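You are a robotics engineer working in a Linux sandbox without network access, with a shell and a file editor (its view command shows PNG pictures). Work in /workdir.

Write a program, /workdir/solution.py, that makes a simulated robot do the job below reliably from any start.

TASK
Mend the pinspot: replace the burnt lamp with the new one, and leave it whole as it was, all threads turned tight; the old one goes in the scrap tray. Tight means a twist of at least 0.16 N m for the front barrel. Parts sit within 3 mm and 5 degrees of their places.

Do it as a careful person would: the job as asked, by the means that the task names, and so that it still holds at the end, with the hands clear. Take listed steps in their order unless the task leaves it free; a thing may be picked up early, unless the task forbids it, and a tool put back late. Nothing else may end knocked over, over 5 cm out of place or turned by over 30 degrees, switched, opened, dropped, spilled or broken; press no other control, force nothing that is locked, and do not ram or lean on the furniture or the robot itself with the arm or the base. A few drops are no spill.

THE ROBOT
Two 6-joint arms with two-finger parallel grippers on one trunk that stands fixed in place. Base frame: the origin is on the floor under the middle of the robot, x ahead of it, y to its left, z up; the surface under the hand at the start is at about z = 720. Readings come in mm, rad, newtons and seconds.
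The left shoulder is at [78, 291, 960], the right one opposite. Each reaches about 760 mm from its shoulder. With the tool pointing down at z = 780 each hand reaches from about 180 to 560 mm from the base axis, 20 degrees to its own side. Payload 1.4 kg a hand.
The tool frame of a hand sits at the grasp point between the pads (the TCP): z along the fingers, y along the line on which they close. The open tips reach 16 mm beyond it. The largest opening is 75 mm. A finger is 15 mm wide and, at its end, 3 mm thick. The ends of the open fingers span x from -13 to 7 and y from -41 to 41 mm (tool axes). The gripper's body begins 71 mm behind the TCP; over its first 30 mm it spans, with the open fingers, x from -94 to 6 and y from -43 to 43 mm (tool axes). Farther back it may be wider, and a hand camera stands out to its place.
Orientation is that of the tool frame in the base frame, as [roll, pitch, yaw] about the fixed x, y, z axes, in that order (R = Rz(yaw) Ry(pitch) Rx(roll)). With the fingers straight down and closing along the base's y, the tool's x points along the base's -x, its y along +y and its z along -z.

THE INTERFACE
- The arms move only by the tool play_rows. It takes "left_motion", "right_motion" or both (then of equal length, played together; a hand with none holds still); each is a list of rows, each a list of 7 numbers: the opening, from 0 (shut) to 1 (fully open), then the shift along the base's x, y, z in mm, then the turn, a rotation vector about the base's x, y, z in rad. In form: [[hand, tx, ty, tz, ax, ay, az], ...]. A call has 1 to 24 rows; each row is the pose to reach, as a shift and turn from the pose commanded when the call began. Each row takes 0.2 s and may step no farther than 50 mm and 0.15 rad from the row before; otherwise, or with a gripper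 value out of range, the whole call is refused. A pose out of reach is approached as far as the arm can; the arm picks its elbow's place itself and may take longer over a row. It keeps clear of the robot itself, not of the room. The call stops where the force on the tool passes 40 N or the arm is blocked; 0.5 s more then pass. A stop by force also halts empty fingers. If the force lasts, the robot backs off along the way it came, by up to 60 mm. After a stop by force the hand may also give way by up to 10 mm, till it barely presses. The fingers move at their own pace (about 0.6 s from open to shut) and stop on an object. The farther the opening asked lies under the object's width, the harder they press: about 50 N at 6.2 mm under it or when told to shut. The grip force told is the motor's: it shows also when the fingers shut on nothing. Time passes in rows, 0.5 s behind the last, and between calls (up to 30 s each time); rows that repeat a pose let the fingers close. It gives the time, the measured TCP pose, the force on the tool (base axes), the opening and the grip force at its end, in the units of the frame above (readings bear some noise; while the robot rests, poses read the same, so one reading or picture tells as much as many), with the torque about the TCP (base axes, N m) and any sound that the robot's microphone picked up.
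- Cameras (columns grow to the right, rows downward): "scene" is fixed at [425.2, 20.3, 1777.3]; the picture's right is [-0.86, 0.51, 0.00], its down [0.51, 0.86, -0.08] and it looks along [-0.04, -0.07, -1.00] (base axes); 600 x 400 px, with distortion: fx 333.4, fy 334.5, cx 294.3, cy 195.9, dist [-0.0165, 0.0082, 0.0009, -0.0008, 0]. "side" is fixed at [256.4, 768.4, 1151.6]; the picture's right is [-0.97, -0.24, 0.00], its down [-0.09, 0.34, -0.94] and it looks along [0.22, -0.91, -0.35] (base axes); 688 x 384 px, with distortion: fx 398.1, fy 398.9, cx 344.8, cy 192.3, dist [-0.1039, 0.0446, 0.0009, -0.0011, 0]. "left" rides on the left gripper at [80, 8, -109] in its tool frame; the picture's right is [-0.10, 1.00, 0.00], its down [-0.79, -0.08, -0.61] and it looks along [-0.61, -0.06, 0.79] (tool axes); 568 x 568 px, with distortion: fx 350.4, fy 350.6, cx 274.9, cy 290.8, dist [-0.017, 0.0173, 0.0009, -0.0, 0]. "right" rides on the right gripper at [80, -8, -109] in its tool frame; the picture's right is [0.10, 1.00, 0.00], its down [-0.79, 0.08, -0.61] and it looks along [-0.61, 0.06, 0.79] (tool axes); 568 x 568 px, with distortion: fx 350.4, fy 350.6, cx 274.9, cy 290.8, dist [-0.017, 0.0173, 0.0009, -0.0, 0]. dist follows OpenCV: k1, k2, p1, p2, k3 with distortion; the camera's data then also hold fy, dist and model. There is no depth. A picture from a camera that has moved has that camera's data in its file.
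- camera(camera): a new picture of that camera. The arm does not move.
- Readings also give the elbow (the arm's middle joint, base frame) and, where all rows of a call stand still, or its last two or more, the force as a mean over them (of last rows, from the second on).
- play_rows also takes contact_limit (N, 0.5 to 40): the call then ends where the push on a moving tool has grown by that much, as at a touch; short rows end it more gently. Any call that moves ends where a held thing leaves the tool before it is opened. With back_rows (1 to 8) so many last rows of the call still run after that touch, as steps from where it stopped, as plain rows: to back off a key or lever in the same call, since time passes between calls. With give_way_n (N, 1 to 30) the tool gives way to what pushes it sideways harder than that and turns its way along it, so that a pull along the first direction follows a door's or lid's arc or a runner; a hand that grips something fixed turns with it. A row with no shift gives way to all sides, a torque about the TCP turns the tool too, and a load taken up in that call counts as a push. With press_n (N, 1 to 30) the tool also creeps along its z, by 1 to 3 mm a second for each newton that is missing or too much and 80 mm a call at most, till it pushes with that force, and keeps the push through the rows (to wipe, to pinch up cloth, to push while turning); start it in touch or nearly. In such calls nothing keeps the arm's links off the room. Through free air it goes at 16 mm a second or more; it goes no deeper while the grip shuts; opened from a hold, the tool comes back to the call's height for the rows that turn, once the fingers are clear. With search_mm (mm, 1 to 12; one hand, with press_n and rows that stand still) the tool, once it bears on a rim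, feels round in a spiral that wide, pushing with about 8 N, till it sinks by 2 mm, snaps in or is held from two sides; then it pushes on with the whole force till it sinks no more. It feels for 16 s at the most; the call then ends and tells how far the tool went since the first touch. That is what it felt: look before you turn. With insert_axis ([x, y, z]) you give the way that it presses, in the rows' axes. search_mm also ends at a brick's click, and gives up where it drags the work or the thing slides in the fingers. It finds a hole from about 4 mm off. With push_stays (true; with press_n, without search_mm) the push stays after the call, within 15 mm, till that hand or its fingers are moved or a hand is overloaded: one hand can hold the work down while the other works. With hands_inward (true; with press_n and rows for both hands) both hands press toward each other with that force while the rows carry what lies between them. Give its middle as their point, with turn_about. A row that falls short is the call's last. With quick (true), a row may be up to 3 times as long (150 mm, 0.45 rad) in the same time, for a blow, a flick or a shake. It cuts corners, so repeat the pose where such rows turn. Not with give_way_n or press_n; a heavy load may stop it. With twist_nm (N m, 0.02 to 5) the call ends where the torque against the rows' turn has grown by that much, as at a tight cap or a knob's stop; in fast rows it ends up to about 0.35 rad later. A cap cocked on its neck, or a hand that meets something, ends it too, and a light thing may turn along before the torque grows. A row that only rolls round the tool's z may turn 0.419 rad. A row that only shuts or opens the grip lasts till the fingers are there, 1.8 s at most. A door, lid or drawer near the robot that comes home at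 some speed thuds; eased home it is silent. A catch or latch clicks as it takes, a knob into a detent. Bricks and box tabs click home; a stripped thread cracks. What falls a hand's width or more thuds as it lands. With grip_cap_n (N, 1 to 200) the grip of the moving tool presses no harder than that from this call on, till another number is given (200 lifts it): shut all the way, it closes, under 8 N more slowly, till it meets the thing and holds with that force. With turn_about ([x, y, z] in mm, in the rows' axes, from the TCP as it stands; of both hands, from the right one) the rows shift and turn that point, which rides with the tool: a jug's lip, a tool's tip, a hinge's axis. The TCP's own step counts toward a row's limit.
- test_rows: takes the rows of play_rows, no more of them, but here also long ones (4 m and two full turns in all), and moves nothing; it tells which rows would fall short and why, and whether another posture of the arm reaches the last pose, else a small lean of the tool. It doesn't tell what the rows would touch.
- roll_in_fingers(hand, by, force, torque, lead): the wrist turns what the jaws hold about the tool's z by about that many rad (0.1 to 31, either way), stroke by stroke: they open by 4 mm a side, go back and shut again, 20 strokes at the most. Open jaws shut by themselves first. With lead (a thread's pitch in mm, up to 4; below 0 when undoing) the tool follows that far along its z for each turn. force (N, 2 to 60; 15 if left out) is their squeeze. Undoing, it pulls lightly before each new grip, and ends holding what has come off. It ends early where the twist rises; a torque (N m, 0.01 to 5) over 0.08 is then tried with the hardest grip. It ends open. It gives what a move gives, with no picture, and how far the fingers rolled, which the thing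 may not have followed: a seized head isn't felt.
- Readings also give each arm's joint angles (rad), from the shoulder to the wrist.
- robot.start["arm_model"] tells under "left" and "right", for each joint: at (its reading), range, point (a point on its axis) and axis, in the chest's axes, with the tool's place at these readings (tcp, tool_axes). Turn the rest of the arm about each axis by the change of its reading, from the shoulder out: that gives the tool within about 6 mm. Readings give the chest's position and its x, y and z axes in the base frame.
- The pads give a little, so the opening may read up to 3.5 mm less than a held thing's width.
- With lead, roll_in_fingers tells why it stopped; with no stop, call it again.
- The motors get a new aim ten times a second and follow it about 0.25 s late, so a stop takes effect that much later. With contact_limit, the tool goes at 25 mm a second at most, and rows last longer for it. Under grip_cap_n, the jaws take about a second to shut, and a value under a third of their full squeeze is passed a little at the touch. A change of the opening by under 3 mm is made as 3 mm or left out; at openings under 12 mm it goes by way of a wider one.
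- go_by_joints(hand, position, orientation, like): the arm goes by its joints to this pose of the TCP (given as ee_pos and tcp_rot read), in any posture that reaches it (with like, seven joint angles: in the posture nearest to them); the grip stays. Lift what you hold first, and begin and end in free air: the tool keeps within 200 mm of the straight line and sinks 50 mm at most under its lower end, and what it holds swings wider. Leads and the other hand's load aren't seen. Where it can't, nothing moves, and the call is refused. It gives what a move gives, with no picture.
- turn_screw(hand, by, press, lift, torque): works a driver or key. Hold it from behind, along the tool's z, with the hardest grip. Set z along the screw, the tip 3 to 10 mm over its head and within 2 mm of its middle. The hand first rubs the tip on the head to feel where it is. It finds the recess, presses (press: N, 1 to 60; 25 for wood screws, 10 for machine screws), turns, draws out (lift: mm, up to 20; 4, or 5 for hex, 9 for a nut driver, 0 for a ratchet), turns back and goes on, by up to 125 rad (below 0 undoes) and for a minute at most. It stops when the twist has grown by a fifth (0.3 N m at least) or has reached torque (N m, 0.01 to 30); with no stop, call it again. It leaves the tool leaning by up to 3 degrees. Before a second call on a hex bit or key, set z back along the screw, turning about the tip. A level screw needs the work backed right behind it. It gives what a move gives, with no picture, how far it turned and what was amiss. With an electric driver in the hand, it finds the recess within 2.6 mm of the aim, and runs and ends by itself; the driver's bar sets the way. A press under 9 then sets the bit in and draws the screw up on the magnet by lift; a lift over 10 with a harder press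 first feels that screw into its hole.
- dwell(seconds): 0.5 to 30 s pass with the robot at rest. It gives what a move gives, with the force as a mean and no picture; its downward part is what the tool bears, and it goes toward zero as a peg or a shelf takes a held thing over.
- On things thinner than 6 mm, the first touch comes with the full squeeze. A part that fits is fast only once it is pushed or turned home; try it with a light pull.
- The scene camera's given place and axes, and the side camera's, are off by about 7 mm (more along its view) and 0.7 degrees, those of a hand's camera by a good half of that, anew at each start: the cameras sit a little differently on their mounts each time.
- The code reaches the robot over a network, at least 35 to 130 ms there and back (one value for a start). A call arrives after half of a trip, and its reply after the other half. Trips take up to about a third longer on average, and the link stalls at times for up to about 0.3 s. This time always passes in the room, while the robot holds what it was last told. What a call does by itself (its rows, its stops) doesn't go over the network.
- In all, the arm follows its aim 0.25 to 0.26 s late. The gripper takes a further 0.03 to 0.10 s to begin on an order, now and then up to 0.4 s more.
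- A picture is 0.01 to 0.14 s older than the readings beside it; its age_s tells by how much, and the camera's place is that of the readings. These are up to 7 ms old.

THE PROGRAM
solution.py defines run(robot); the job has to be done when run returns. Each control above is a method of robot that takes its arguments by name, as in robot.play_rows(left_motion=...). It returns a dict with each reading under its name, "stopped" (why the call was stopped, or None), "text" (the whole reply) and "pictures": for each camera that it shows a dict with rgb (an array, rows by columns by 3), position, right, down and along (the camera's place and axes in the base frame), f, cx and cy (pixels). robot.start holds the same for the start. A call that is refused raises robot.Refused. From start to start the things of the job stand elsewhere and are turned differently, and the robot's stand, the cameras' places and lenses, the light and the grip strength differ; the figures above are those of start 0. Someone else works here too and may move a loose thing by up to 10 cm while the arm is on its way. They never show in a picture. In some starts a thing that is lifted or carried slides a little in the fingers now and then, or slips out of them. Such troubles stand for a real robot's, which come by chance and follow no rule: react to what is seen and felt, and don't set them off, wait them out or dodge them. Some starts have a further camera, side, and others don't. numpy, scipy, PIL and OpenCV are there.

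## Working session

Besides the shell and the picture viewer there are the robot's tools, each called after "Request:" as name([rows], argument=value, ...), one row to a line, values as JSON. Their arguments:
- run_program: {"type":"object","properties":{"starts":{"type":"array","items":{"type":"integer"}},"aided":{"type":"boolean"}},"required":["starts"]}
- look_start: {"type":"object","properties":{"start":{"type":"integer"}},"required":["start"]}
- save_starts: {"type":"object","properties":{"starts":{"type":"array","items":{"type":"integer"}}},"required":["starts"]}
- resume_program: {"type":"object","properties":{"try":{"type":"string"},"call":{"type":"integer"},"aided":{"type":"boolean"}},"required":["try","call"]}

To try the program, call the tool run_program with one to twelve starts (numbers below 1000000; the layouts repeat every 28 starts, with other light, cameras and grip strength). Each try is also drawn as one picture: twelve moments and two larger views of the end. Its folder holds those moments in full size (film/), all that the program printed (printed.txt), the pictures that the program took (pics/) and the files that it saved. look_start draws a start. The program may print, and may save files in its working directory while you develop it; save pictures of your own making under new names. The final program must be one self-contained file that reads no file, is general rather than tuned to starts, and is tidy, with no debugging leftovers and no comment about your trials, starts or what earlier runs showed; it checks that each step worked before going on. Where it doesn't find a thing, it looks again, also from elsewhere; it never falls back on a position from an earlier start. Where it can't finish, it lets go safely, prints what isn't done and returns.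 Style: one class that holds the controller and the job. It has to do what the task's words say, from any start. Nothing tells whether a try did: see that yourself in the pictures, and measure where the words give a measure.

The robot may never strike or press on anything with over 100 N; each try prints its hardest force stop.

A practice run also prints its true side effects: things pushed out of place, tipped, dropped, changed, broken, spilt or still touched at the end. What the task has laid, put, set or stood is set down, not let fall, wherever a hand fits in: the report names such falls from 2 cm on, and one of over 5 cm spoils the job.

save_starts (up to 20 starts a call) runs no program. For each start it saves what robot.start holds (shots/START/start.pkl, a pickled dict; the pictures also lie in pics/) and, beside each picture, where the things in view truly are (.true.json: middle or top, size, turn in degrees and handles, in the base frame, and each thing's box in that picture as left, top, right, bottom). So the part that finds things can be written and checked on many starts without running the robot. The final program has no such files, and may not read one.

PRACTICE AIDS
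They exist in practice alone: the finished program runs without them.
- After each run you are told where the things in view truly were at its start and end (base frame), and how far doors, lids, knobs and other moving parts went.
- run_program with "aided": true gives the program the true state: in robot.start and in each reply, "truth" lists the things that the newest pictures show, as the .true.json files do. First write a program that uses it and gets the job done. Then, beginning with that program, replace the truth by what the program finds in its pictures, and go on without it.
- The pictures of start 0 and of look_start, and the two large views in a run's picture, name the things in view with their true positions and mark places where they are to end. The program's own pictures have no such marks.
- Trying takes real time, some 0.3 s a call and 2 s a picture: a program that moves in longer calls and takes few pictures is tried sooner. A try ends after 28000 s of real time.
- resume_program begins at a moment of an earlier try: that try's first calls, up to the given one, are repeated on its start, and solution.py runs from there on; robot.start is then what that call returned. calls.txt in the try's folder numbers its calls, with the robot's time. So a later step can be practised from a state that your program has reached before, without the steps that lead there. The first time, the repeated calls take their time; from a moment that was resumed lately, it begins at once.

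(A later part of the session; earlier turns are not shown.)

Request:
run_program(starts=[0,4,6,8,11,12,19,24], aided=true)

```text
start 0: the program ran to its end; ended at 132 s after 75 calls; force stops 0; side effects: none; picture: runs/020_start0/film.png
truly, at the start (base frame, mm): amber filter lens middle [405.0, 30.0, 848.0], turned -90.0 degrees; new lamp middle [422.0, 278.0, 734.0], turned -62.0 degrees; front barrel middle [405.0, 30.0, 826.0], turned -90.0 degrees; scrap tray top [408.0, -300.0, 724.0], turned -52.0 degrees; pinspot body middle [405.0, 30.0, 758.0], turned -90.0 degrees; lamp block middle [326.0, 314.0, 729.0], turned -77.0 degrees; scrap tray middle [408.0, -300.0, 736.0], turned -52.0 degrees
truly, at the end (base frame, mm): amber filter lens middle [405.0, 30.0, 848.0], turned -90.0 degrees; new lamp middle [422.0, 278.0, 734.0], turned -62.0 degrees; front barrel middle [405.0, 30.0, 826.0], turned -90.0 degrees; scrap tray top [408.0, -300.0, 724.0], turned -52.0 degrees; lamp block middle [326.0, 314.0, 729.0], turned -77.0 degrees; pinspot body middle [405.0, 30.0, 758.0], turned -90.0 degrees; scrap tray middle [408.0, -300.0, 736.0], turned -52.0 degrees
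[10 t17 c2] right mount [  79.    -7.9 -110.7] 0.78
[26 t46 c5] joints [ 0.2 -0.  -0.2 -1.8  1.2  3.5] [0.  0.  0.6] 1.23 [414.2  33.6 720. ] -0.0
[43 t75 c6] left mount [  78.9    0.8 -107. ] 0.76
[59 t103 c10] joints [-1.4  0.2  0.  -4.7 -2.  -2.2] [-14.9   3.4   2.6] 1.52 [414.2  33.6 720. ] -0.0
[67 t117 c11] == mark cal
[67 t117 c11]    truth pinspot body [405.0, 30.0, 758.0] yaw -90.0 tilt 0

start 4: the program ran to its end; ended at 133 s after 75 calls; force stops 0; side effects: none; picture: runs/020_start4/film.png
truly, at the start (base frame, mm): amber filter lens middle [355.0, 30.0, 848.0], turned -90.0 degrees; new lamp middle [411.0, 350.0, 734.0], turned 86.0 degrees; front barrel middle [355.0, 30.0, 826.0], turned -90.0 degrees; scrap tray top [283.0, -200.0, 724.0], turned -95.0 degrees; lamp block middle [280.0, 180.0, 729.0], turned -79.0 degrees; pinspot body middle [355.0, 30.0, 758.0], turned -90.0 degrees; scrap tray middle [283.0, -200.0, 736.0], turned -95.0 degrees; pinspot leaflet middle [577.0, 121.0, 853.0], turned -90.0 degrees
truly, at the end (base frame, mm): amber filter lens middle [355.0, 30.0, 848.0], turned -90.0 degrees; new lamp middle [411.0, 350.0, 734.0], turned 86.0 degrees; front barrel middle [355.0, 30.0, 826.0], turned -90.0 degrees; scrap tray top [283.0, -200.0, 724.0], turned -95.0 degrees; lamp block middle [280.0, 180.0, 729.0], turned -79.0 degrees; pinspot body middle [355.0, 30.0, 758.0], turned -90.0 degrees; scrap tray middle [283.0, -200.0, 736.0], turned -95.0 degrees; pinspot leaflet middle [577.0, 121.0, 853.0], turned -90.0 degrees
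[10 t18 c1] right mount [  76.2   -3.9 -108.1] 0.74
[26 t47 c5] joints [ 0.8  0.3  0.1 -3.2  0.3  0.5] [0.  0.  3.9] 1.74 [364.3  35.9 720. ] 1.0
[43 t76 c6] left mount [  74.9    4.1 -104.9] 0.72
[59 t104 c10] joints [-1.3 -0.3  0.6 -0.4  0.9  0.2] [ 1.6 -2.   1.3] 1.41 [364.3  35.9 720. ] 1.0
[67 t118 c11] == mark cal
[67 t118 c11]    truth pinspot body [355.0, 30.0, 758.0] yaw -90.0 tilt 0

start 6: the program ran to its end; ended at 128 s after 71 calls; force stops 0; side effects: none; picture: runs/020_start6/film.png
truly, at the start (base frame, mm): amber filter lens middle [505.0, -70.0, 848.0], turned -90.0 degrees; new lamp middle [396.0, 46.0, 734.0], turned -113.0 degrees; front barrel middle [505.0, -70.0, 826.0], turned -90.0 degrees; scrap tray top [452.0, -355.0, 724.0], turned -91.0 degrees; scrap tray middle [452.0, -355.0, 736.0], turned -91.0 degrees; pinspot body middle [505.0, -70.0, 758.0], turned -90.0 degrees; lamp block middle [477.0, 256.0, 729.0], turned -90.0 degrees
truly, at the end (base frame, mm): amber filter lens middle [505.0, -70.0, 848.0], turned -90.0 degrees; new lamp middle [396.0, 46.0, 734.0], turned -113.0 degrees; front barrel middle [505.0, -70.0, 826.0], turned -90.0 degrees; scrap tray top [452.0, -355.0, 724.0], turned -91.0 degrees; lamp block middle [477.0, 256.0, 729.0], turned -90.0 degrees; pinspot body middle [505.0, -70.0, 758.0], turned -90.0 degrees; scrap tray middle [452.0, -355.0, 736.0], turned -91.0 degrees; pinspot leaflet middle [800.0, 55.0, 853.0], turned -96.0 degrees
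[10 t18 c2] right mount [  80.5   -7.2 -107.2] 0.82
[26 t46 c5] joints [ 0.1  0.1 -0.3 -0.9  2.7  0.1] [0.  0.  0.8] 1.25 [514.4 -76.3 720. ] -0.8
[43 t75 c6] left mount [  80.8    7.1 -110.6] 0.87
[55 t99 c9] joints [ 0.9  0.4  0.1  0.7  1.  -1.7] [15.8  1.   1.2] 1.42 [514.4 -76.3 720. ] -0.8
[63 t114 c10] == mark cal
[63 t114 c10]    truth pinspot body [505.0, -70.0, 758.0] yaw -90.0 tilt 0

start 8: the program crashed; ended at 113 s after 63 calls; force stops 0; side effects: none; picture: runs/020_start8/film.png
truly, at the start (base frame, mm): amber filter lens middle [455.0, 30.0, 848.0], turned -90.0 degrees; new lamp middle [618.0, 90.0, 734.0], turned -52.0 degrees; front barrel middle [455.0, 30.0, 826.0], turned -90.0 degrees; scrap tray top [460.0, -256.0, 724.0], turned -82.0 degrees; pinspot body middle [455.0, 30.0, 758.0], turned -90.0 degrees; scrap tray middle [460.0, -256.0, 736.0], turned -82.0 degrees; lamp block middle [595.0, 304.0, 729.0], turned -106.0 degrees
truly, at the end (base frame, mm): amber filter lens middle [455.0, 30.0, 848.0], turned -90.0 degrees; new lamp middle [618.0, 90.0, 734.0], turned -52.0 degrees; front barrel middle [455.0, 30.0, 826.0], turned -90.0 degrees; scrap tray top [460.0, -256.0, 724.0], turned -82.0 degrees; pinspot body middle [455.0, 30.0, 758.0], turned -90.0 degrees; lamp block middle [595.0, 304.0, 729.0], turned -106.0 degrees; scrap tray middle [460.0, -256.0, 736.0], turned -82.0 degrees; pinspot leaflet middle [776.0, 5.0, 853.0], turned -86.0 degrees
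[10 t18 c2] right mount [  80.3   -8.2 -108.7] 0.71
[26 t47 c5] joints [ 0.2  0.2 -0.  -0.5 -1.8 -0.2] [ 0.  -0.   1.4] 1.34 [454.4  39.3 720. ] 1.0
[43 t77 c6] left mount [  79.3    5.8 -105.2] 0.77
Traceback (most recent call last):
  File "solution.py", line 8, in run
    m=J.calibrate_joints(arm); J.say('joints',arm.offsets/DEG,arm.shift,round(m,2),J.pinspot.p,round(heading(J.pinspot.R[:,0])/DEG,1))
  File "/workdir/core.py", line 714, in calibrate_joints
    raise RuntimeError(f"the {arm.name} arm's sightings of the pinspot do not agree")
RuntimeError: the left arm's sightings of the pinspot do not agree

start 11: the program crashed; ended at 103 s after 57 calls; force stops 0; side effects: none; picture: runs/020_start11/film.png
truly, at the start (base frame, mm): amber filter lens middle [505.0, -70.0, 848.0], turned -90.0 degrees; new lamp middle [455.0, 43.0, 733.0], turned -106.0 degrees; front barrel middle [505.0, -70.0, 826.0], turned -90.0 degrees; scrap tray top [441.0, -392.0, 724.0], turned -61.0 degrees; pinspot body middle [505.0, -70.0, 758.0], turned -90.0 degrees; scrap tray middle [441.0, -392.0, 736.0], turned -61.0 degrees; lamp block middle [504.0, 214.0, 729.0], turned -99.0 degrees
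truly, at the end (base frame, mm): amber filter lens middle [505.0, -70.0, 848.0], turned -90.0 degrees; new lamp middle [455.0, 43.0, 733.0], turned -106.0 degrees; front barrel middle [505.0, -70.0, 826.0], turned -90.0 degrees; scrap tray top [441.0, -392.0, 724.0], turned -61.0 degrees; pinspot body middle [505.0, -70.0, 758.0], turned -90.0 degrees; pinspot leaflet middle [738.0, -52.0, 853.0], turned -88.0 degrees; scrap tray middle [441.0, -392.0, 736.0], turned -61.0 degrees; lamp block middle [504.0, 214.0, 729.0], turned -99.0 degrees
[10 t18 c2] right mount [  78.1   -9.8 -111.5] 0.65
[26 t46 c5] joints [ 0.4  0.3 -0.  -0.3 -2.2  0.2] [-0.   0.   2.4] 1.36 [504.1 -58.7 720. ] 0.7
[43 t76 c6] left mount [  76.     6.8 -104.9] 0.74
Traceback (most recent call last):
  File "solution.py", line 8, in run
    m=J.calibrate_joints(arm); J.say('joints',arm.offsets/DEG,arm.shift,round(m,2),J.pinspot.p,round(heading(J.pinspot.R[:,0])/DEG,1))
  File "/workdir/core.py", line 714, in calibrate_joints
    raise RuntimeError(f"the {arm.name} arm's sightings of the pinspot do not agree")
RuntimeError: the left arm's sightings of the pinspot do not agree

start 12: the program ran to its end; ended at 151 s after 83 calls; force stops 0; side effects: none; picture: runs/020_start12/film.png
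truly, at the start (base frame, mm): amber filter lens middle [505.0, 30.0, 848.0], turned -90.0 degrees; new lamp middle [619.0, 159.0, 733.0], turned -23.0 degrees; front barrel middle [505.0, 30.0, 826.0], turned -90.0 degrees; scrap tray top [525.0, -307.0, 724.0], turned -82.0 degrees; pinspot body middle [505.0, 30.0, 758.0], turned -90.0 degrees; lamp block middle [513.0, 312.0, 729.0], turned -102.0 degrees; scrap tray middle [525.0, -307.0, 736.0], turned -82.0 degrees
truly, at the end (base frame, mm): amber filter lens middle [505.0, 30.0, 848.0], turned -90.0 degrees; new lamp middle [619.0, 159.0, 733.0], turned -23.0 degrees; front barrel middle [505.0, 30.0, 826.0], turned -90.0 degrees; scrap tray top [525.0, -307.0, 724.0], turned -82.0 degrees; lamp block middle [513.0, 312.0, 729.0], turned -102.0 degrees; pinspot body middle [505.0, 30.0, 758.0], turned -90.0 degrees; scrap tray middle [525.0, -307.0, 736.0], turned -82.0 degrees; pinspot leaflet middle [797.0, -24.0, 853.0], turned -89.0 degrees
[10 t17 c1] right mount [  77.6   -5.  -110. ] 0.74
[32 t59 c7] joints [0.5 0.  0.4 1.7 4.  0.5] [ 0.   0.  -0.1] 1.43 [501.8  23.9 720. ] -0.6
[49 t89 c9] left mount [  85.5   12.9 -111.8] 0.78
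[67 t122 c13] joints [ 0.   0.4  0.   1.4 -0.9 -0.4] [3.3 1.  1.1] 1.71 [501.8  23.9 720. ] -0.6
[75 t137 c14] == mark cal
[75 t137 c14]    truth pinspot body [505.0, 30.0, 758.0] yaw -90.0 tilt 0

start 19: the program ran to its end; ended at 125 s after 69 calls; force stops 0; side effects: none; picture: runs/020_start19/film.png
truly, at the start (base frame, mm): amber filter lens middle [505.0, -120.0, 848.0], turned -90.0 degrees; new lamp middle [439.0, 115.0, 734.0], turned -162.0 degrees; front barrel middle [505.0, -120.0, 826.0], turned -90.0 degrees; scrap tray top [448.0, -441.0, 724.0], turned -113.0 degrees; pinspot body middle [505.0, -120.0, 758.0], turned -90.0 degrees; scrap tray middle [448.0, -441.0, 736.0], turned -113.0 degrees
truly, at the end (base frame, mm): amber filter lens middle [505.0, -120.0, 848.0], turned -90.0 degrees; new lamp middle [439.0, 115.0, 734.0], turned -162.0 degrees; front barrel middle [505.0, -120.0, 826.0], turned -90.0 degrees; scrap tray top [448.0, -441.0, 724.0], turned -113.0 degrees; lamp block middle [676.0, 95.0, 729.0], turned -119.0 degrees; pinspot body middle [505.0, -120.0, 758.0], turned -90.0 degrees; pinspot leaflet middle [740.0, -201.0, 853.0], turned -79.0 degrees; scrap tray middle [448.0, -441.0, 736.0], turned -113.0 degrees
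[10 t17 c2] right mount [  81.6  -10.3 -111.1] 0.74
[26 t46 c5] joints [ 0.2  0.1  0.1 -2.2 -1.4 -1.8] [ 0.  -0.   2.3] 1.0 [ 513.2 -113.3  720. ] 0.3
[43 t75 c7] left mount [  82.1    0.3 -108.7] 0.78
[53 t96 c9] joints [-1.1  0.7  0.4  0.6 -0.6 -0. ] [6.5 5.2 3.6] 1.61 [ 513.2 -113.3  720. ] 0.3
[61 t112 c10] == mark cal
[61 t112 c10]    truth pinspot body [505.0, -120.0, 758.0] yaw -90.0 tilt 0

start 24: the program ran to its end; ended at 134 s after 75 calls; force stops 0; side effects: none; picture: runs/020_start24/film.png
truly, at the start (base frame, mm): amber filter lens middle [405.0, 80.0, 848.0], turned -90.0 degrees; new lamp middle [411.0, 362.0, 733.0], turned -139.0 degrees; front barrel middle [405.0, 80.0, 826.0], turned -90.0 degrees; scrap tray top [453.0, -183.0, 724.0], turned -83.0 degrees; lamp block middle [387.0, 281.0, 729.0], turned -83.0 degrees; pinspot body middle [405.0, 80.0, 758.0], turned -90.0 degrees; scrap tray middle [453.0, -183.0, 736.0], turned -83.0 degrees; pinspot leaflet middle [617.0, 201.0, 853.0], turned -85.0 degrees
truly, at the end (base frame, mm): amber filter lens middle [405.0, 80.0, 848.0], turned -90.0 degrees; new lamp middle [411.0, 362.0, 733.0], turned -139.0 degrees; front barrel middle [405.0, 80.0, 826.0], turned -90.0 degrees; scrap tray top [453.0, -183.0, 724.0], turned -83.0 degrees; lamp block middle [387.0, 281.0, 729.0], turned -83.0 degrees; pinspot body middle [405.0, 80.0, 758.0], turned -90.0 degrees; pinspot leaflet middle [617.0, 201.0, 853.0], turned -85.0 degrees; scrap tray middle [453.0, -183.0, 736.0], turned -83.0 degrees
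[10 t18 c2] right mount [  79.7   -4.1 -109.8] 0.73
[26 t47 c5] joints [0.2 0.3 0.5 1.3 2.6 1.9] [ 0.  -0.   1.7] 1.43 [403.5  79.3 720. ] -0.7
[43 t76 c6] left mount [  81.8    7.  -111.6] 0.76
[59 t106 c10] joints [ 0.6  0.  -0.5  2.   0.4 -2.6] [ 5.4  2.8 -2.6] 1.65 [403.5  79.3 720. ] -0.7
[67 t119 c11] == mark cal
[67 t119 c11]    truth pinspot body [405.0, 80.0, 758.0] yaw -90.0 tilt 0
```

```bash
cd /workdir; ls; ls src; wc -l src/*; cat build.sh; cat solution.py; cat wrap.py; cat dv.py
```

```text
__pycache__
build.sh
cal0.pkl
cal3.pkl
calib.pkl
core.py
dev.py
dv.py
fing.pkl
fit.py
kin.py
mont.py
mount.pkl
pics
prof.py
runs
sfm.py
shots
solution.py
src
start0
summ.py
t1.py
t10.py
t11.py
t12.py
t13.py
t14.py
t15.py
t16.py
t2.py
t3.py
t4.py
t5.py
t6.py
t7.py
t8.py
t9.py
v
v0.pkl
vis.py
wrap.py
1_geometry.py
2_vision.py
3_models.py
5_robot.py
  110 src/1_geometry.py
  188 src/2_vision.py
  127 src/3_models.py
  295 src/5_robot.py
  720 total
#!/bin/sh
cd /workdir && cat src/[0-9]*.py > core.py
import sys; sys.path.insert(0,'/workdir')
from wrap import *
def run(robot):
    J=Job(Spy(robot))
    for arm in(J.left,J.right): J.retire(arm)
    for arm in(J.right,J.left):
        f=J.calibrate_camera(arm); J.say(arm.name,'mount',arm.mount[0],round(f.score,2))
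        m=J.calibrate_joints(arm); J.say('joints',arm.offsets/DEG,arm.shift,round(m,2),J.pinspot.p,round(heading(J.pinspot.R[:,0])/DEG,1))
        for i,v in zip(range(4),J.survey(arm)): J.chart(v)
        if arm is J.right: J.retire(arm)
    J.mark('cal')
    T=J.robot.truth; J.tr('pinspot body'); off=J.pinspot.p-np.r_[T['pinspot body']['centre'][:2],720]
    for n in('new lamp','lamp block'):
        c=np.array(T[n]['centre'])+off
        for az,d in((0,260),(.7,200)): J.look_at(J.left,c,d,J.radial(J.left,c)+az)
"""dev wrapper: logs truth, keeps checkpoints"""
import sys,time,pickle,os,traceback
sys.path.insert(0,'/workdir')
from core import *
import core
np.set_printoptions(precision=1,suppress=True,linewidth=200)
class Spy:
    def __init__(s,robot,n=0): s.r=robot; s.start=robot.start; s.Refused=robot.Refused; s.n=n; s.truth={}; s.pic=None; s.note(robot.start)
    def note(s,o):
        s.last=o
        for t in o.get('truth') or []:
            if 'centre' in t: s.truth[t['name']]=t
        return o
    def __getattr__(s,name):
        def call(**k):
            o=getattr(s.r,name)(**k); s.n+=1; return s.note(o)
        return call
class Job(PinspotRepair):
    def say(s,*a): print(f"[{s.robot.n} t{s.reply['clock']:.0f} c{time.process_time():.0f}]",*a,flush=True)
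    def tr(s,*names):
        for n in names:
            t=s.robot.truth.get(n)
            if t: s.say('   truth',n,t['centre'],'yaw',t['yaw'],'tilt',t['tilt'])
    def mark(s,name):
        d={k:v for k,v in s.__dict__.items() if k not in('robot','reply')}
        pickle.dump((s.robot.n,d),open(f'state_{name}.pkl','wb')); s.say('== mark',name)
    def look(s,arm):
        v=super().look(arm); v.n=s.robot.n
        pic=s.robot.last['pictures'][arm.name]; os.makedirs('views',exist_ok=True)
        pickle.dump(dict(pic=pic,place=v.place,axes=v.axes,q=v.q,opening=v.opening,tool=true_pose(arm,v.q),truth=dict(s.robot.truth),arm=arm.name,pinspot=s.pinspot,held=arm.held and arm.held.name,grasp=arm.grasp),open(f'views/{v.n:03d}.pkl','wb'))
        return v
    @classmethod
    def resume(cls,robot,f):
        n,d=pickle.load(open('/workdir/runs/'+f,'rb')); s=cls.__new__(cls); s.__dict__.update(d); s.robot=Spy(robot,n)
        for p in s.parts+[getattr(s,k) for k in('tube','lens') if hasattr(s,k)]:
            for k,v in vars(core).items():
                if isinstance(v,np.ndarray) and k.isupper() and v.shape==p.profile.shape and np.allclose(v,p.profile,atol=.6): p.profile=v
        s.read(robot.start); return s
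"""dev helpers"""
import pickle,json,glob
from core import *
from PIL import Image
np.set_printoptions(precision=2,suppress=True,linewidth=170)
def canvas(v,s=2,gamma=.7): return cv2.resize(((np.clip(v.rgb,0,255)/255.)**gamma*255).astype(np.uint8),None,fx=s,fy=s,interpolation=cv2.INTER_CUBIC)
def dots(im,us,col=(0,255,0),s=2):
    for u in us:
        if abs(u).max()<5000: cv2.circle(im,(int(round((u[0]+.5)*s-.5)),int(round((u[1]+.5)*s-.5))),1,col,-1)
def overlay(v,items,s=2,size=None,pad=15,rot=True):
    """items: (model,p,R)"""
    im=canvas(v,s); U=[]
    for m,p,R in items:
        P,u,n,k=image_edges(v,m,p,R)
        if not len(u): continue
        d,ok=find_edges(v,u,n,k,2); ok&=abs(d)<1
        dots(im,u[ok],(0,255,0),s); dots(im,u[~ok],(255,0,0),s); U.append(u)
    if U and size:
        U=np.vstack(U); c=(U.min(0)+U.max(0))/2; w=max((U.max(0)-U.min(0)).max()/2+pad,30)
        M=np.array([[size/(2*w*s),0,size/2-c[0]*size/(2*w)],[0,size/(2*w*s),size/2-c[1]*size/(2*w)]])
        im=cv2.warpAffine(im,M,(size,size),flags=cv2.INTER_AREA)
    elif size: im=cv2.resize(im,(size,size),interpolation=cv2.INTER_AREA)
    return im[::-1,::-1] if rot else im
def sheet(ims,cols,f='/workdir/v/a.png'):
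    H=max(i.shape[0] for i in ims);W=max(i.shape[1] for i in ims); cols=min(cols,len(ims))
    o=np.zeros((H*((len(ims)+cols-1)//cols),W*cols,3),np.uint8)
    for k,i in enumerate(ims): o[k//cols*H:k//cols*H+i.shape[0],k%cols*W:k%cols*W+i.shape[1]]=i
    Image.fromarray(o).save(f)
def loadpic(f):
    j=json.load(open(f.replace('.png','.json'))); j['rgb']=np.array(Image.open(f).convert('RGB')); return j
```

```bash
cd /workdir; cat src/1_geometry.py src/2_vision.py
```

```text
"""Mend the pinspot: open it, change the lamp, close it again.

The motors' readings are off by degrees, so each arm first calibrates its hand camera on its own
fingers and its joints on the pinspot. From then on every part is placed by fitting its outline in
the hand camera's pictures, on the table as well as in the fingers. Lengths are in mm.
"""
from types import SimpleNamespace as Record

import cv2
import numpy as np
from scipy.ndimage import map_coordinates
from scipy.optimize import least_squares
from scipy.spatial.transform import Rotation

DEG = np.pi / 180
X, Y, UP = np.eye(3)
TABLE = 720.0
JOINTS = [0, 1, 3, 4, 5, 6]  # the third of the seven readings belongs to no joint


# ---------------------------------------------------------------- rotations and arm kinematics

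def norm(v):
    return np.linalg.norm(v, axis=-1)


def unit(v):
    return v / np.maximum(norm(v), 1e-12)[..., None]


def cross(a, b):
    return a[..., [1, 2, 0]] * b[..., [2, 0, 1]] - a[..., [2, 0, 1]] * b[..., [1, 2, 0]]


def wrap(angle):
    return (angle + np.pi) % (2 * np.pi) - np.pi


def heading(v):
    return np.arctan2(v[1], v[0])


def level(azimuth):
    return np.array([np.cos(azimuth), np.sin(azimuth), 0.0])


def rotation(vector):
    return cv2.Rodrigues(np.asarray(vector, float))[0]


def turn_of(matrix):
    return Rotation.from_matrix(matrix).as_rotvec()


def swing(a, b):
    """The least rotation that takes direction a to direction b."""
    axis = cross(a, b)
    return rotation(unit(axis) * np.arctan2(norm(axis), a @ b))


def leaning(azimuth, lean):
    """Tool axes with the fingers tipped from straight down toward the azimuth, the camera behind."""
    return rotation(UP * azimuth) @ rotation(-Y * lean) @ np.diag([-1.0, 1.0, -1.0])


def forward(arm, q):
    """Tool place, tool axes and Jacobian at these joint angles."""
    R, t, points, axes = np.eye(3), np.zeros(3), np.empty((6, 3)), np.empty((6, 3))
    for i in range(6):
        points[i], axes[i] = R @ arm.points[i] + t, R @ arm.axes[i]
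        R = R @ rotation(arm.axes[i] * (q[i] - arm.rest[i]))
        t = points[i] - R @ arm.points[i]
    p = R @ arm.tcp + t
    return p, R @ arm.frame, np.vstack([cross(axes, p - points).T, axes.T])


def inverse(arm, p, R, q):
    """Joint angles near q that give this pose, or None."""
    scale = np.array([.005] * 3 + [1] * 3)
    for _ in range(30):
        p0, R0, J = forward(arm, q)
        error, J = np.r_[p - p0, turn_of(R @ R0.T)] * scale, J * scale[:, None]
        if norm(error) < 3e-5:
            return q
        step = np.linalg.solve(J.T @ J + 1e-4 * np.eye(6), J.T @ error)
        q = q + step * min(1, .5 / abs(step).max())
        q[2] = max(q[2], .02)
    return None


def true_pose(arm, q):
    p, R, _ = forward(arm, q + arm.offsets)
    return p + arm.shift, R


def posture(arm, p, R, q=None, margin=.03):
    """The joint readings at which the tool truly has this pose, or None if it is out of reach."""
    q = inverse(arm, p - arm.shift, R, (arm.rest if q is None else q) + arm.offsets)
    if q is None:
        return None
    q = q - arm.offsets
    return q if min((q - arm.limits[:, 0]).min(), (arm.limits[:, 1] - q).min()) > margin else None


def eased(count):
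    """Shares of a move for so many rows, speeding up and slowing down over a few of them."""
    i = np.arange(count) + .5
    speed = np.minimum(np.minimum(i, count - i), 4)
    return np.cumsum(speed) / speed.sum()


# ---------------------------------------------------------------- pictures and edge fitting
# An edge sample is a row: point (3), tangent (3), outward direction (3), kind of step.

BRIGHTER, DARKER, ANY = 1, -1, 0  # what the outside of an edge is, beside its inside
UNSEEN, WOOD, DARK, PALE, AMBER, RED = range(6)


def sort_colours(rgb):
    """Name each pixel's colour, taking the picture's wood as the measure of its light and cast."""
    logs = np.log(cv2.GaussianBlur(rgb, (0, 0), .8) + 6)
    warm, red, grey = logs[..., 0] - logs[..., 2], logs[..., 0] - logs[..., 1], rgb.mean(2)
    like_wood = (warm > .1) & (warm < .8)
    for _ in range(3):
        wood = like_wood & (grey > 60) & (red < .3)
        warmth, light = (np.median(warm[wood]), np.median(grey[wood])) if wood.sum() > 500 else (.35, 135)
        like_wood = abs(warm - warmth) < .2
    colours = np.where(grey < .62 * light, DARK, PALE)
    colours[(warm > warmth - .17) & (grey > .3 * light)] = WOOD
    vivid = (warm > warmth + .55) & (rgb[..., 0] > .35 * light)
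    colours[vivid] = np.where(warm - red > .25 * red, AMBER, RED)[vivid]
    return colours.astype(np.uint8)


def make_view(picture):
    rgb = cv2.GaussianBlur(np.asarray(picture["rgb"], np.float32), (0, 0), .6)
    warmth = cv2.GaussianBlur(rgb[..., 0] - rgb[..., 2], (0, 0), .6)
    axes = np.array([picture["right"], picture["down"], picture["along"]], float).T
    return Record(grey=rgb.mean(2), warmth=warmth, colours=sort_colours(rgb), blind=np.zeros(rgb.shape[:2], bool),
                  place=np.array(picture["position"], float), axes=Rotation.from_matrix(axes).as_matrix(),
                  focal=np.array([picture["f"], picture.get("fy", picture["f"])]),
                  centre=np.array([picture["cx"], picture["cy"]]),
                  dist=np.array(picture.get("dist", [0] * 5), float))


def project(view, points):
    local = (points - view.place) @ view.axes
    depth = np.maximum(local[..., 2], 1e-3)
    x, y = np.clip(local[..., 0] / depth, -9, 9), np.clip(local[..., 1] / depth, -9, 9)
    k1, k2, p1, p2, k3 = view.dist
    r2 = np.minimum(x * x + y * y, 2.5)
    gain = 1 + r2 * (k1 + r2 * (k2 + r2 * k3))
    return np.stack([x * gain + 2 * p1 * x * y + p2 * (r2 + 2 * x * x),
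                     y * gain + 2 * p2 * x * y + p1 * (r2 + 2 * y * y)], -1) * view.focal + view.centre


def sight(view, pixel, height):
    """The point at this height that the pixel shows."""
    plain = (np.reshape(pixel, (1, 1, 2)) - view.centre) / view.focal
    ray = view.axes @ np.r_[cv2.undistortPoints(plain, np.eye(3), view.dist).ravel(), 1]
    return view.place + ray * (height - view.place[2]) / ray[2]


def pick(image, pixels, outside=0):
    """The image's values at the nearest pixels."""
    i = np.round(pixels).astype(int)
    x, y = np.clip(i[..., 0], 0, image.shape[1] - 1), np.clip(i[..., 1], 0, image.shape[0] - 1)
    return np.where((x == i[..., 0]) & (y == i[..., 1]), image[y, x], outside)


def shadow(view, hulls, grow=0):
    """The pixels covered by these convex bodies."""
    mask = np.zeros(view.grey.shape, np.uint8)
    for hull in hulls:
        cv2.fillConvexPoly(mask, cv2.convexHull(np.round(project(view, hull)).astype(np.int32)), 1)
    return cv2.dilate(mask, np.ones((2 * grow + 1,) * 2, np.uint8)) > 0


def line(a, b, outward, kind, count):
    a, b = np.array(a, float), np.array(b, float)
    share = (np.arange(count)[:, None] + .5) / count
    return np.c_[a + share * (b - a), np.tile(np.r_[unit(b - a), outward, kind], (count, 1))]


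def hidden(profile, points, eye):
    """Which points does a solid of revolution about z hide from the eye?"""
    way = points[:, None] + unit(eye - points)[:, None] * np.arange(3, 160, 3.)[:, None]
    radius = np.interp(way[..., 2], profile[:, 1] + 1e-6 * np.arange(len(profile)), profile[:, 0], 0, 0)
    return (np.hypot(way[..., 0], way[..., 1]) < radius - .3).any(1)


def outline(profile, eye, spacing=2.5):
    """Edge samples of a solid of revolution about z. Its profile runs from the foot to the top in
    rows of radius, height and a mark: 0 for no edge, 1 for the outline only, 2 for a visible ring."""
    r, z, mark = profile.T
    steps = np.diff(profile[:, :2], axis=0)
    nr, nz = unit(steps)[:, 1], -unit(steps)[:, 0]
    reach, toward = np.hypot(eye[0], eye[1]), heading(eye)
    rows = []
    for i in range(len(steps)):
        lever = nr[i] * r[i] - nz[i] * (eye[2] - z[i])
        if mark[i] and mark[i + 1] and abs(lever) < nr[i] * reach and norm(steps[i]) > spacing:
            for side in (-1, 1):
                e = level(toward + side * np.arccos(lever / (nr[i] * reach)))
                rows.append(line(e * r[i] + UP * z[i], e * r[i + 1] + UP * z[i + 1], e * nr[i] + UP * nz[i],
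                                 ANY, int(norm(steps[i]) / spacing)))
        if i and mark[i]:
            angle = np.linspace(-np.pi, np.pi, 2 * int(np.pi * r[i] / spacing) + 1, endpoint=False)
            below, above = (nr[k] * (reach * np.cos(angle) - r[i]) + nz[k] * (eye[2] - z[i]) > 0 for k in (i - 1, i))
            convex = nr[i - 1] * nz[i] - nz[i - 1] * nr[i] > 0
            e = level(0)[None] * np.cos(toward + angle)[:, None] + Y * np.sin(toward + angle)[:, None]
            ring = np.c_[e * r[i] + UP * z[i], cross(UP, e), e * (nr[i - 1] + nr[i]) + UP * (nz[i - 1] + nz[i]), 0 * angle]
            ring[below & above, 6:9] = (e * steps[i, 0] + UP * steps[i, 1])[below & above]
            rows.append(ring[(below != above) & convex | below & above & (mark[i] == 2)])
    rows = np.vstack(rows)
    return rows[~hidden(profile, rows[:, :3], eye)]


def image_edges(view, model, p, R):
    """The model's edge samples that are in sight: points, pixels, outward normals and kinds."""
    rows = model((view.place - p) @ R)
    points = p + rows[:, :3] @ R.T
    pixels = project(view, points)
    along = project(view, points + .5 * rows[:, 3:6] @ R.T) - pixels
    out = project(view, points + .5 * rows[:, 6:9] @ R.T) - pixels
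    normals = unit(along[:, ::-1] * [1, -1])
    normals *= np.where((normals * out).sum(1) < 0, -1, 1)[:, None]
    seen = ~pick(view.blind, pixels, True) & (pixels > 3).all(1) & (pixels < np.array(view.grey.shape[::-1]) - 4).all(1)
    return points[seen], pixels[seen], normals[seen], rows[seen, 9]


def find_edges(view, pixels, normals, kinds, span):
    """How far along its normal each edge truly lies, and whether there is one."""
    offsets = np.arange(-span - 1, span + 1.01, .5)
    at = pixels[:, None] + offsets[:, None] * normals[:, None]
    at = at + np.array([-1, 0, 1])[:, None, None, None] * (normals[:, ::-1] * [-1, 1])[:, None]
    grey, warmth = (map_coordinates(image, [at[..., 1], at[..., 0]], order=1, mode="nearest").mean(0)
                    for image in (view.grey, view.warmth))
    grey, warmth, offsets = grey[:, 2:] - grey[:, :-2], warmth[:, 2:] - warmth[:, :-2], offsets[1:-1]
    step = np.where(kinds[:, None] == ANY, np.hypot(grey, warmth), grey * kinds[:, None])
    k = np.argmax((step * np.exp(-.5 * (offsets / (1.2 * span)) ** 2))[:, 1:-1], 1) + 1
    a, b, c = (step[np.arange(len(k)), k + j] for j in (-1, 0, 1))
    shift = offsets[k] + .25 * (a - c) / np.minimum(a - 2 * b + c, -1e-6)
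    return shift - .18 * kinds, (b >= a) & (b >= c) & (b > 5)  # blur shifts an edge to its dark side


def trust(shifts, turns, frame=np.eye(3)):
    """The information matrix of a pose known to these spreads along and about the frame's axes."""
    both = np.kron(np.eye(2), frame)
    return both @ np.diag(np.r_[np.ones(3) * shifts, np.ones(3) * turns * DEG] ** -2.) @ both.T


def fit_pose(sightings, p, R, prior, spans=(8, 5, 3, 2, 2), centre=None):
    """Fit a pose to the edges in (view, model) pairs. The prior holds about the centre pose.
    The score is the share of edge samples that are met."""
    p0, R0 = centre or (p, R)
    fit = Record(p=p, R=R, score=0.0, count=0, information=np.zeros((6, 6)))
    for span in spans:
        slopes, gaps, total = [np.zeros((0, 6))], [np.zeros(0)], 0
        for view, model in sightings:
            points, pixels, normals, kinds = image_edges(view, model, fit.p, fit.R)
            if len(points):
                gap, found = find_edges(view, pixels, normals, kinds, span)
                slope = np.stack([((project(view, points + .1 * e) - pixels) * normals).sum(1) * 10 for e in np.eye(3)], 1)
                slopes.append(np.c_[slope, cross(points - fit.p, slope)][found])
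                gaps.append(gap[found])
                total += len(points)
        J, gap, x = np.vstack(slopes), np.concatenate(gaps), np.zeros(6)
        off = np.r_[fit.p - p0, turn_of(fit.R @ R0.T)]
        for width in (max(span * .6, 1), max(span * .35, .6), max(span * .25, .5), max(span * .25, .5)):
            weight = 2 / (1 + ((J @ x - gap) / width) ** 2) ** 2
            fit.information = J.T @ (J * weight[:, None])
            x = np.linalg.solve(fit.information + prior, J.T @ (weight * gap) - prior @ off)
        fit.p, fit.R = fit.p + x[:3], rotation(x[3:]) @ fit.R
        fit.count = int((abs(J @ x - gap) < 1).sum())
        fit.score = fit.count / max(total, 30)
    return fit


def best_shift(view, model, p, R, shifts):
    """Of these shifts of the model, the one that lays it best on the picture's edges, and how well."""
    points, _, normals, kinds = image_edges(view, model, p, R)
    if len(points) < 10:
        return np.zeros(3), 0.0
    keep = slice(None, None, 1 + len(points) // 100)
    soft = cv2.GaussianBlur(np.log(view.grey + 15), (0, 0), 2)
    gy, gx = np.where(view.blind, 0, np.gradient(soft))
    pixels = project(view, points[keep] + shifts[:, None])
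    step = pick(gx, pixels) * normals[keep, 0] + pick(gy, pixels) * normals[keep, 1]
    merit = np.clip(np.where(kinds[keep] == ANY, abs(step), step * kinds[keep]), -.02, .1).mean(1)
    return shifts[merit.argmax()], merit.max()


def lattice(frame, spans, steps):
    """Shifts along the frame's axes, up to the spans both ways."""
    ticks = [np.arange(-(span // step), span // step + 1) * step for span, step in zip(spans, steps)]
    return np.stack(np.meshgrid(*ticks), -1).reshape(-1, 3) @ frame.T
```

```bash
cd /workdir; cat src/3_models.py
```

```text
# ---------------------------------------------------------------- the shapes of things

# Corners of a finger in tool axes, y counted outward from its pad.
FINGER = np.array([[5.4, 0, 15.9], [-8, 0, 15.1], [-38.6, .5, -28], [8, 1.6, 13.2], [8.2, 6.3, -14.3],
                   [8.5, 18.8, -44.6], [8.5, 22, -64], [-64, 0, -64], [-64, 22, -64]])
PALM = np.array([[9, y, z] for y in (-48, 0, 48) for z in (-58, -110)], float)

# Profiles of the round parts, and the heights at which they sit on the pinspot.
LAMP = np.array([[0, 0, 0], [8, 0, 1], [8, 20, 1], [13.4, 26.8, 1], [17.05, 35.8, 1], [17.05, 46.7, 1], [0, 46.7, 0]])
STACK = np.array([[0, 0, 0], [22.7, 0, 1], [22.7, 55.3, 2], [22.7, 68.6, 1], [0, 68.6, 0]])
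BARREL = np.array([[0, 0, 0], [27.4, 0, 1], [28.05, .7, 1], [28.05, 91.3, 1], [27.4, 92, 1], [0, 92, 0]])
SOCKET = np.array([[0, 59, 0], [28, 59, 0], [28, 60, 0], [23, 60, 2], [23, 69.3, 1], [17.4, 69.3, 0], [17.4, 75.6, 1],
                   [9, 75.6, 2], [0, 75.6, 0]])
HOUSING = np.array([[0, 12, 0], [31, 12, 0], [31, 59, 0], [0, 59, 0]])
KNOBS = np.array([[x, y, z] for x in (-16, 16) for y in (-47, 47) for z in (12, 52)], float)
SOCKET_TOP = 75.6


def fingers(opening):
    return [FINGER * [1, side, 1] + Y * side * opening / 2 for side in (-1, 1)]


def finger_edges(opening, origin):
    rows = []
    for side, (tip, heel, root, nail, joint, knuckle, *_) in zip((-1, 1), fingers(opening)):
        rows += [line(nail, joint, Y * side, BRIGHTER, 12), line(joint, knuckle, Y * side, BRIGHTER, 12),
                 line(.7 * tip + .3 * nail, .3 * tip + .7 * nail, UP, BRIGHTER, 3)]
        if opening > 50:
            rows += [line(tip, heel, -Y * side, BRIGHTER, 6), line(heel, root, -Y * side, BRIGHTER, 16)]
    rows = np.vstack(rows)
    rows[:, :3] -= origin + .05 * rows[:, 6:9]
    return lambda eye: rows


def plate_edges(eye):
    """The pinspot's foot plate, with its rounded edges, and the label on it."""
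    rows = []
    for out, half, length in ((X, 60, 71), (-X, 60, 71), (Y, 75, 56), (-Y, 75, 56)):
        along = cross(UP, out)
        core = out * (half - 3) + UP * (5 if eye @ out > half else 9.3)
        normal = unit(cross(along, eye - core))
        normal *= np.sign(normal @ out)
        rows.append(line(core + 3 * normal - along * length, core + 3 * normal + along * length, normal, BRIGHTER, 30))
    for x, out in ((-54, -X), (-38, X)):
        rows.append(line([x, -33, 12.5], [x, 33, 12.5], out, DARKER, 16))
    for out in (Y, -Y):
        rows.append(line(out * 35 + [-52, 0, 12.5], out * 35 + [-40, 0, 12.5], out, DARKER, 6))
    return np.vstack(rows)


def round_edges(profile):
    return lambda eye: outline(profile, eye, profile[:, 0].max() / 10)


def round_hull(profile, p, R):
    """Points on the rings of a round part."""
    ring = np.array([level(a) for a in np.arange(16) * np.pi / 8])
    return p + np.vstack([ring * r + UP * z for r, z, _ in profile[1:-1]]) @ R.T


def pinspot_edges(part):
    """The edge model of the pinspot with this part as its outermost one, or with none."""
    def model(eye):
        rows = plate_edges(eye)
        way = rows[:, None, :3] + unit(eye - rows[:, :3])[:, None] * np.arange(0, 120, 4.)[:, None]
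        rows = rows[~((way > KNOBS.min(0)) & (way < KNOBS.max(0))).all(2).any(1) & ~hidden(HOUSING, rows[:, :3], eye)]
        rows = np.vstack([rows[~hidden(SOCKET, rows[:, :3], eye)], outline(SOCKET, eye)])
        if part is None:
            return rows
        cover = part.profile + [.6, part.seat, 0]
        rows = rows[~hidden(cover, rows[:, :3], eye)]
        if part.profile is BARREL:
            barrel = outline(BARREL + [0, part.seat, 0], eye, 4)
            barrel[:, 9] = BRIGHTER
            rows = np.vstack([rows[(rows[:, 2] < 20)], barrel[barrel[:, 2] > part.seat + 25]])
        return rows
    return model


def hand_points(opening):
    """Points all over the hand, its camera and its wrist, in tool axes."""
    share = np.linspace(0, 1, 7)[:, None]
    points = [f[a] + share * (f[b] - f[a]) for f in fingers(opening)
              for a, b in ((0, 1), (1, 2), (3, 4), (4, 5), (2, 7), (5, 6), (7, 8))]
    points.append(lattice(np.eye(3), (52, 48, 20), (13, 12, 20)) + [-44, 0, -86])
    points.append(lattice(np.eye(3), (20, 30, 20), (20, 15, 20)) + [84, 0, -116])
    points.append(lattice(np.eye(3), (45, 45, 50), (22.5, 22.5, 50)) + [0, 0, -170])
    return np.vstack(points)


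# ---------------------------------------------------------------- maps of the table

CELL = 3.0
CELLS = np.stack(np.meshgrid(np.arange(120, 900, CELL), np.arange(-690, 690, CELL), indexing="ij"), -1)


def cell_of(points):
    """Column and row of the map's cell under each point."""
    return ((points[..., :2] - CELLS[0, 0]) / CELL)[..., ::-1]


def from_above(view, height=TABLE):
    """The view's colours, laid out on a level plane."""
    points = np.dstack([CELLS, np.full(CELLS.shape[:2], height)])
    colours = pick(np.where(view.blind, UNSEEN, view.colours), project(view, points), UNSEEN)
    steep = norm(CELLS - view.place[:2]) < 3 * (view.place[2] - height)
    return np.where(steep & ((points - view.place) @ view.axes[:, 2] > 30), colours, UNSEEN)


def find_rectangles(colours, colour, halves, count):
    """The likeliest places and turns for a rectangle of this colour with wood all round it."""
    evidence = (colours == colour).astype(np.float32) - (colours == WOOD)
    reach = int((norm(np.array(halves)) + 18) / CELL)
    offsets = np.stack(np.mgrid[-reach:reach + 1, -reach:reach + 1], -1) * CELL
    yaws, merits = np.arange(-90, 90, 5) * DEG, []
    for yaw in yaws:
        outside = (abs(offsets @ rotation(UP * yaw)[:2, :2]) - halves).max(-1)
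        inner, border = outside < 0, (outside >= 0) & (outside < 15)
        merits.append(cv2.filter2D(evidence, -1, inner / inner.sum() - border / border.sum()) / 2)
    best, found = np.max(merits, 0), []
    for _ in range(count):
        i = np.unravel_index(best.argmax(), best.shape)
        found.append(Record(p=np.r_[CELLS[i], TABLE], R=rotation(UP * yaws[np.argmax([m[i] for m in merits])]), score=best[i]))
        best[norm(CELLS - CELLS[i]) < min(halves)] = -1
    return found
```

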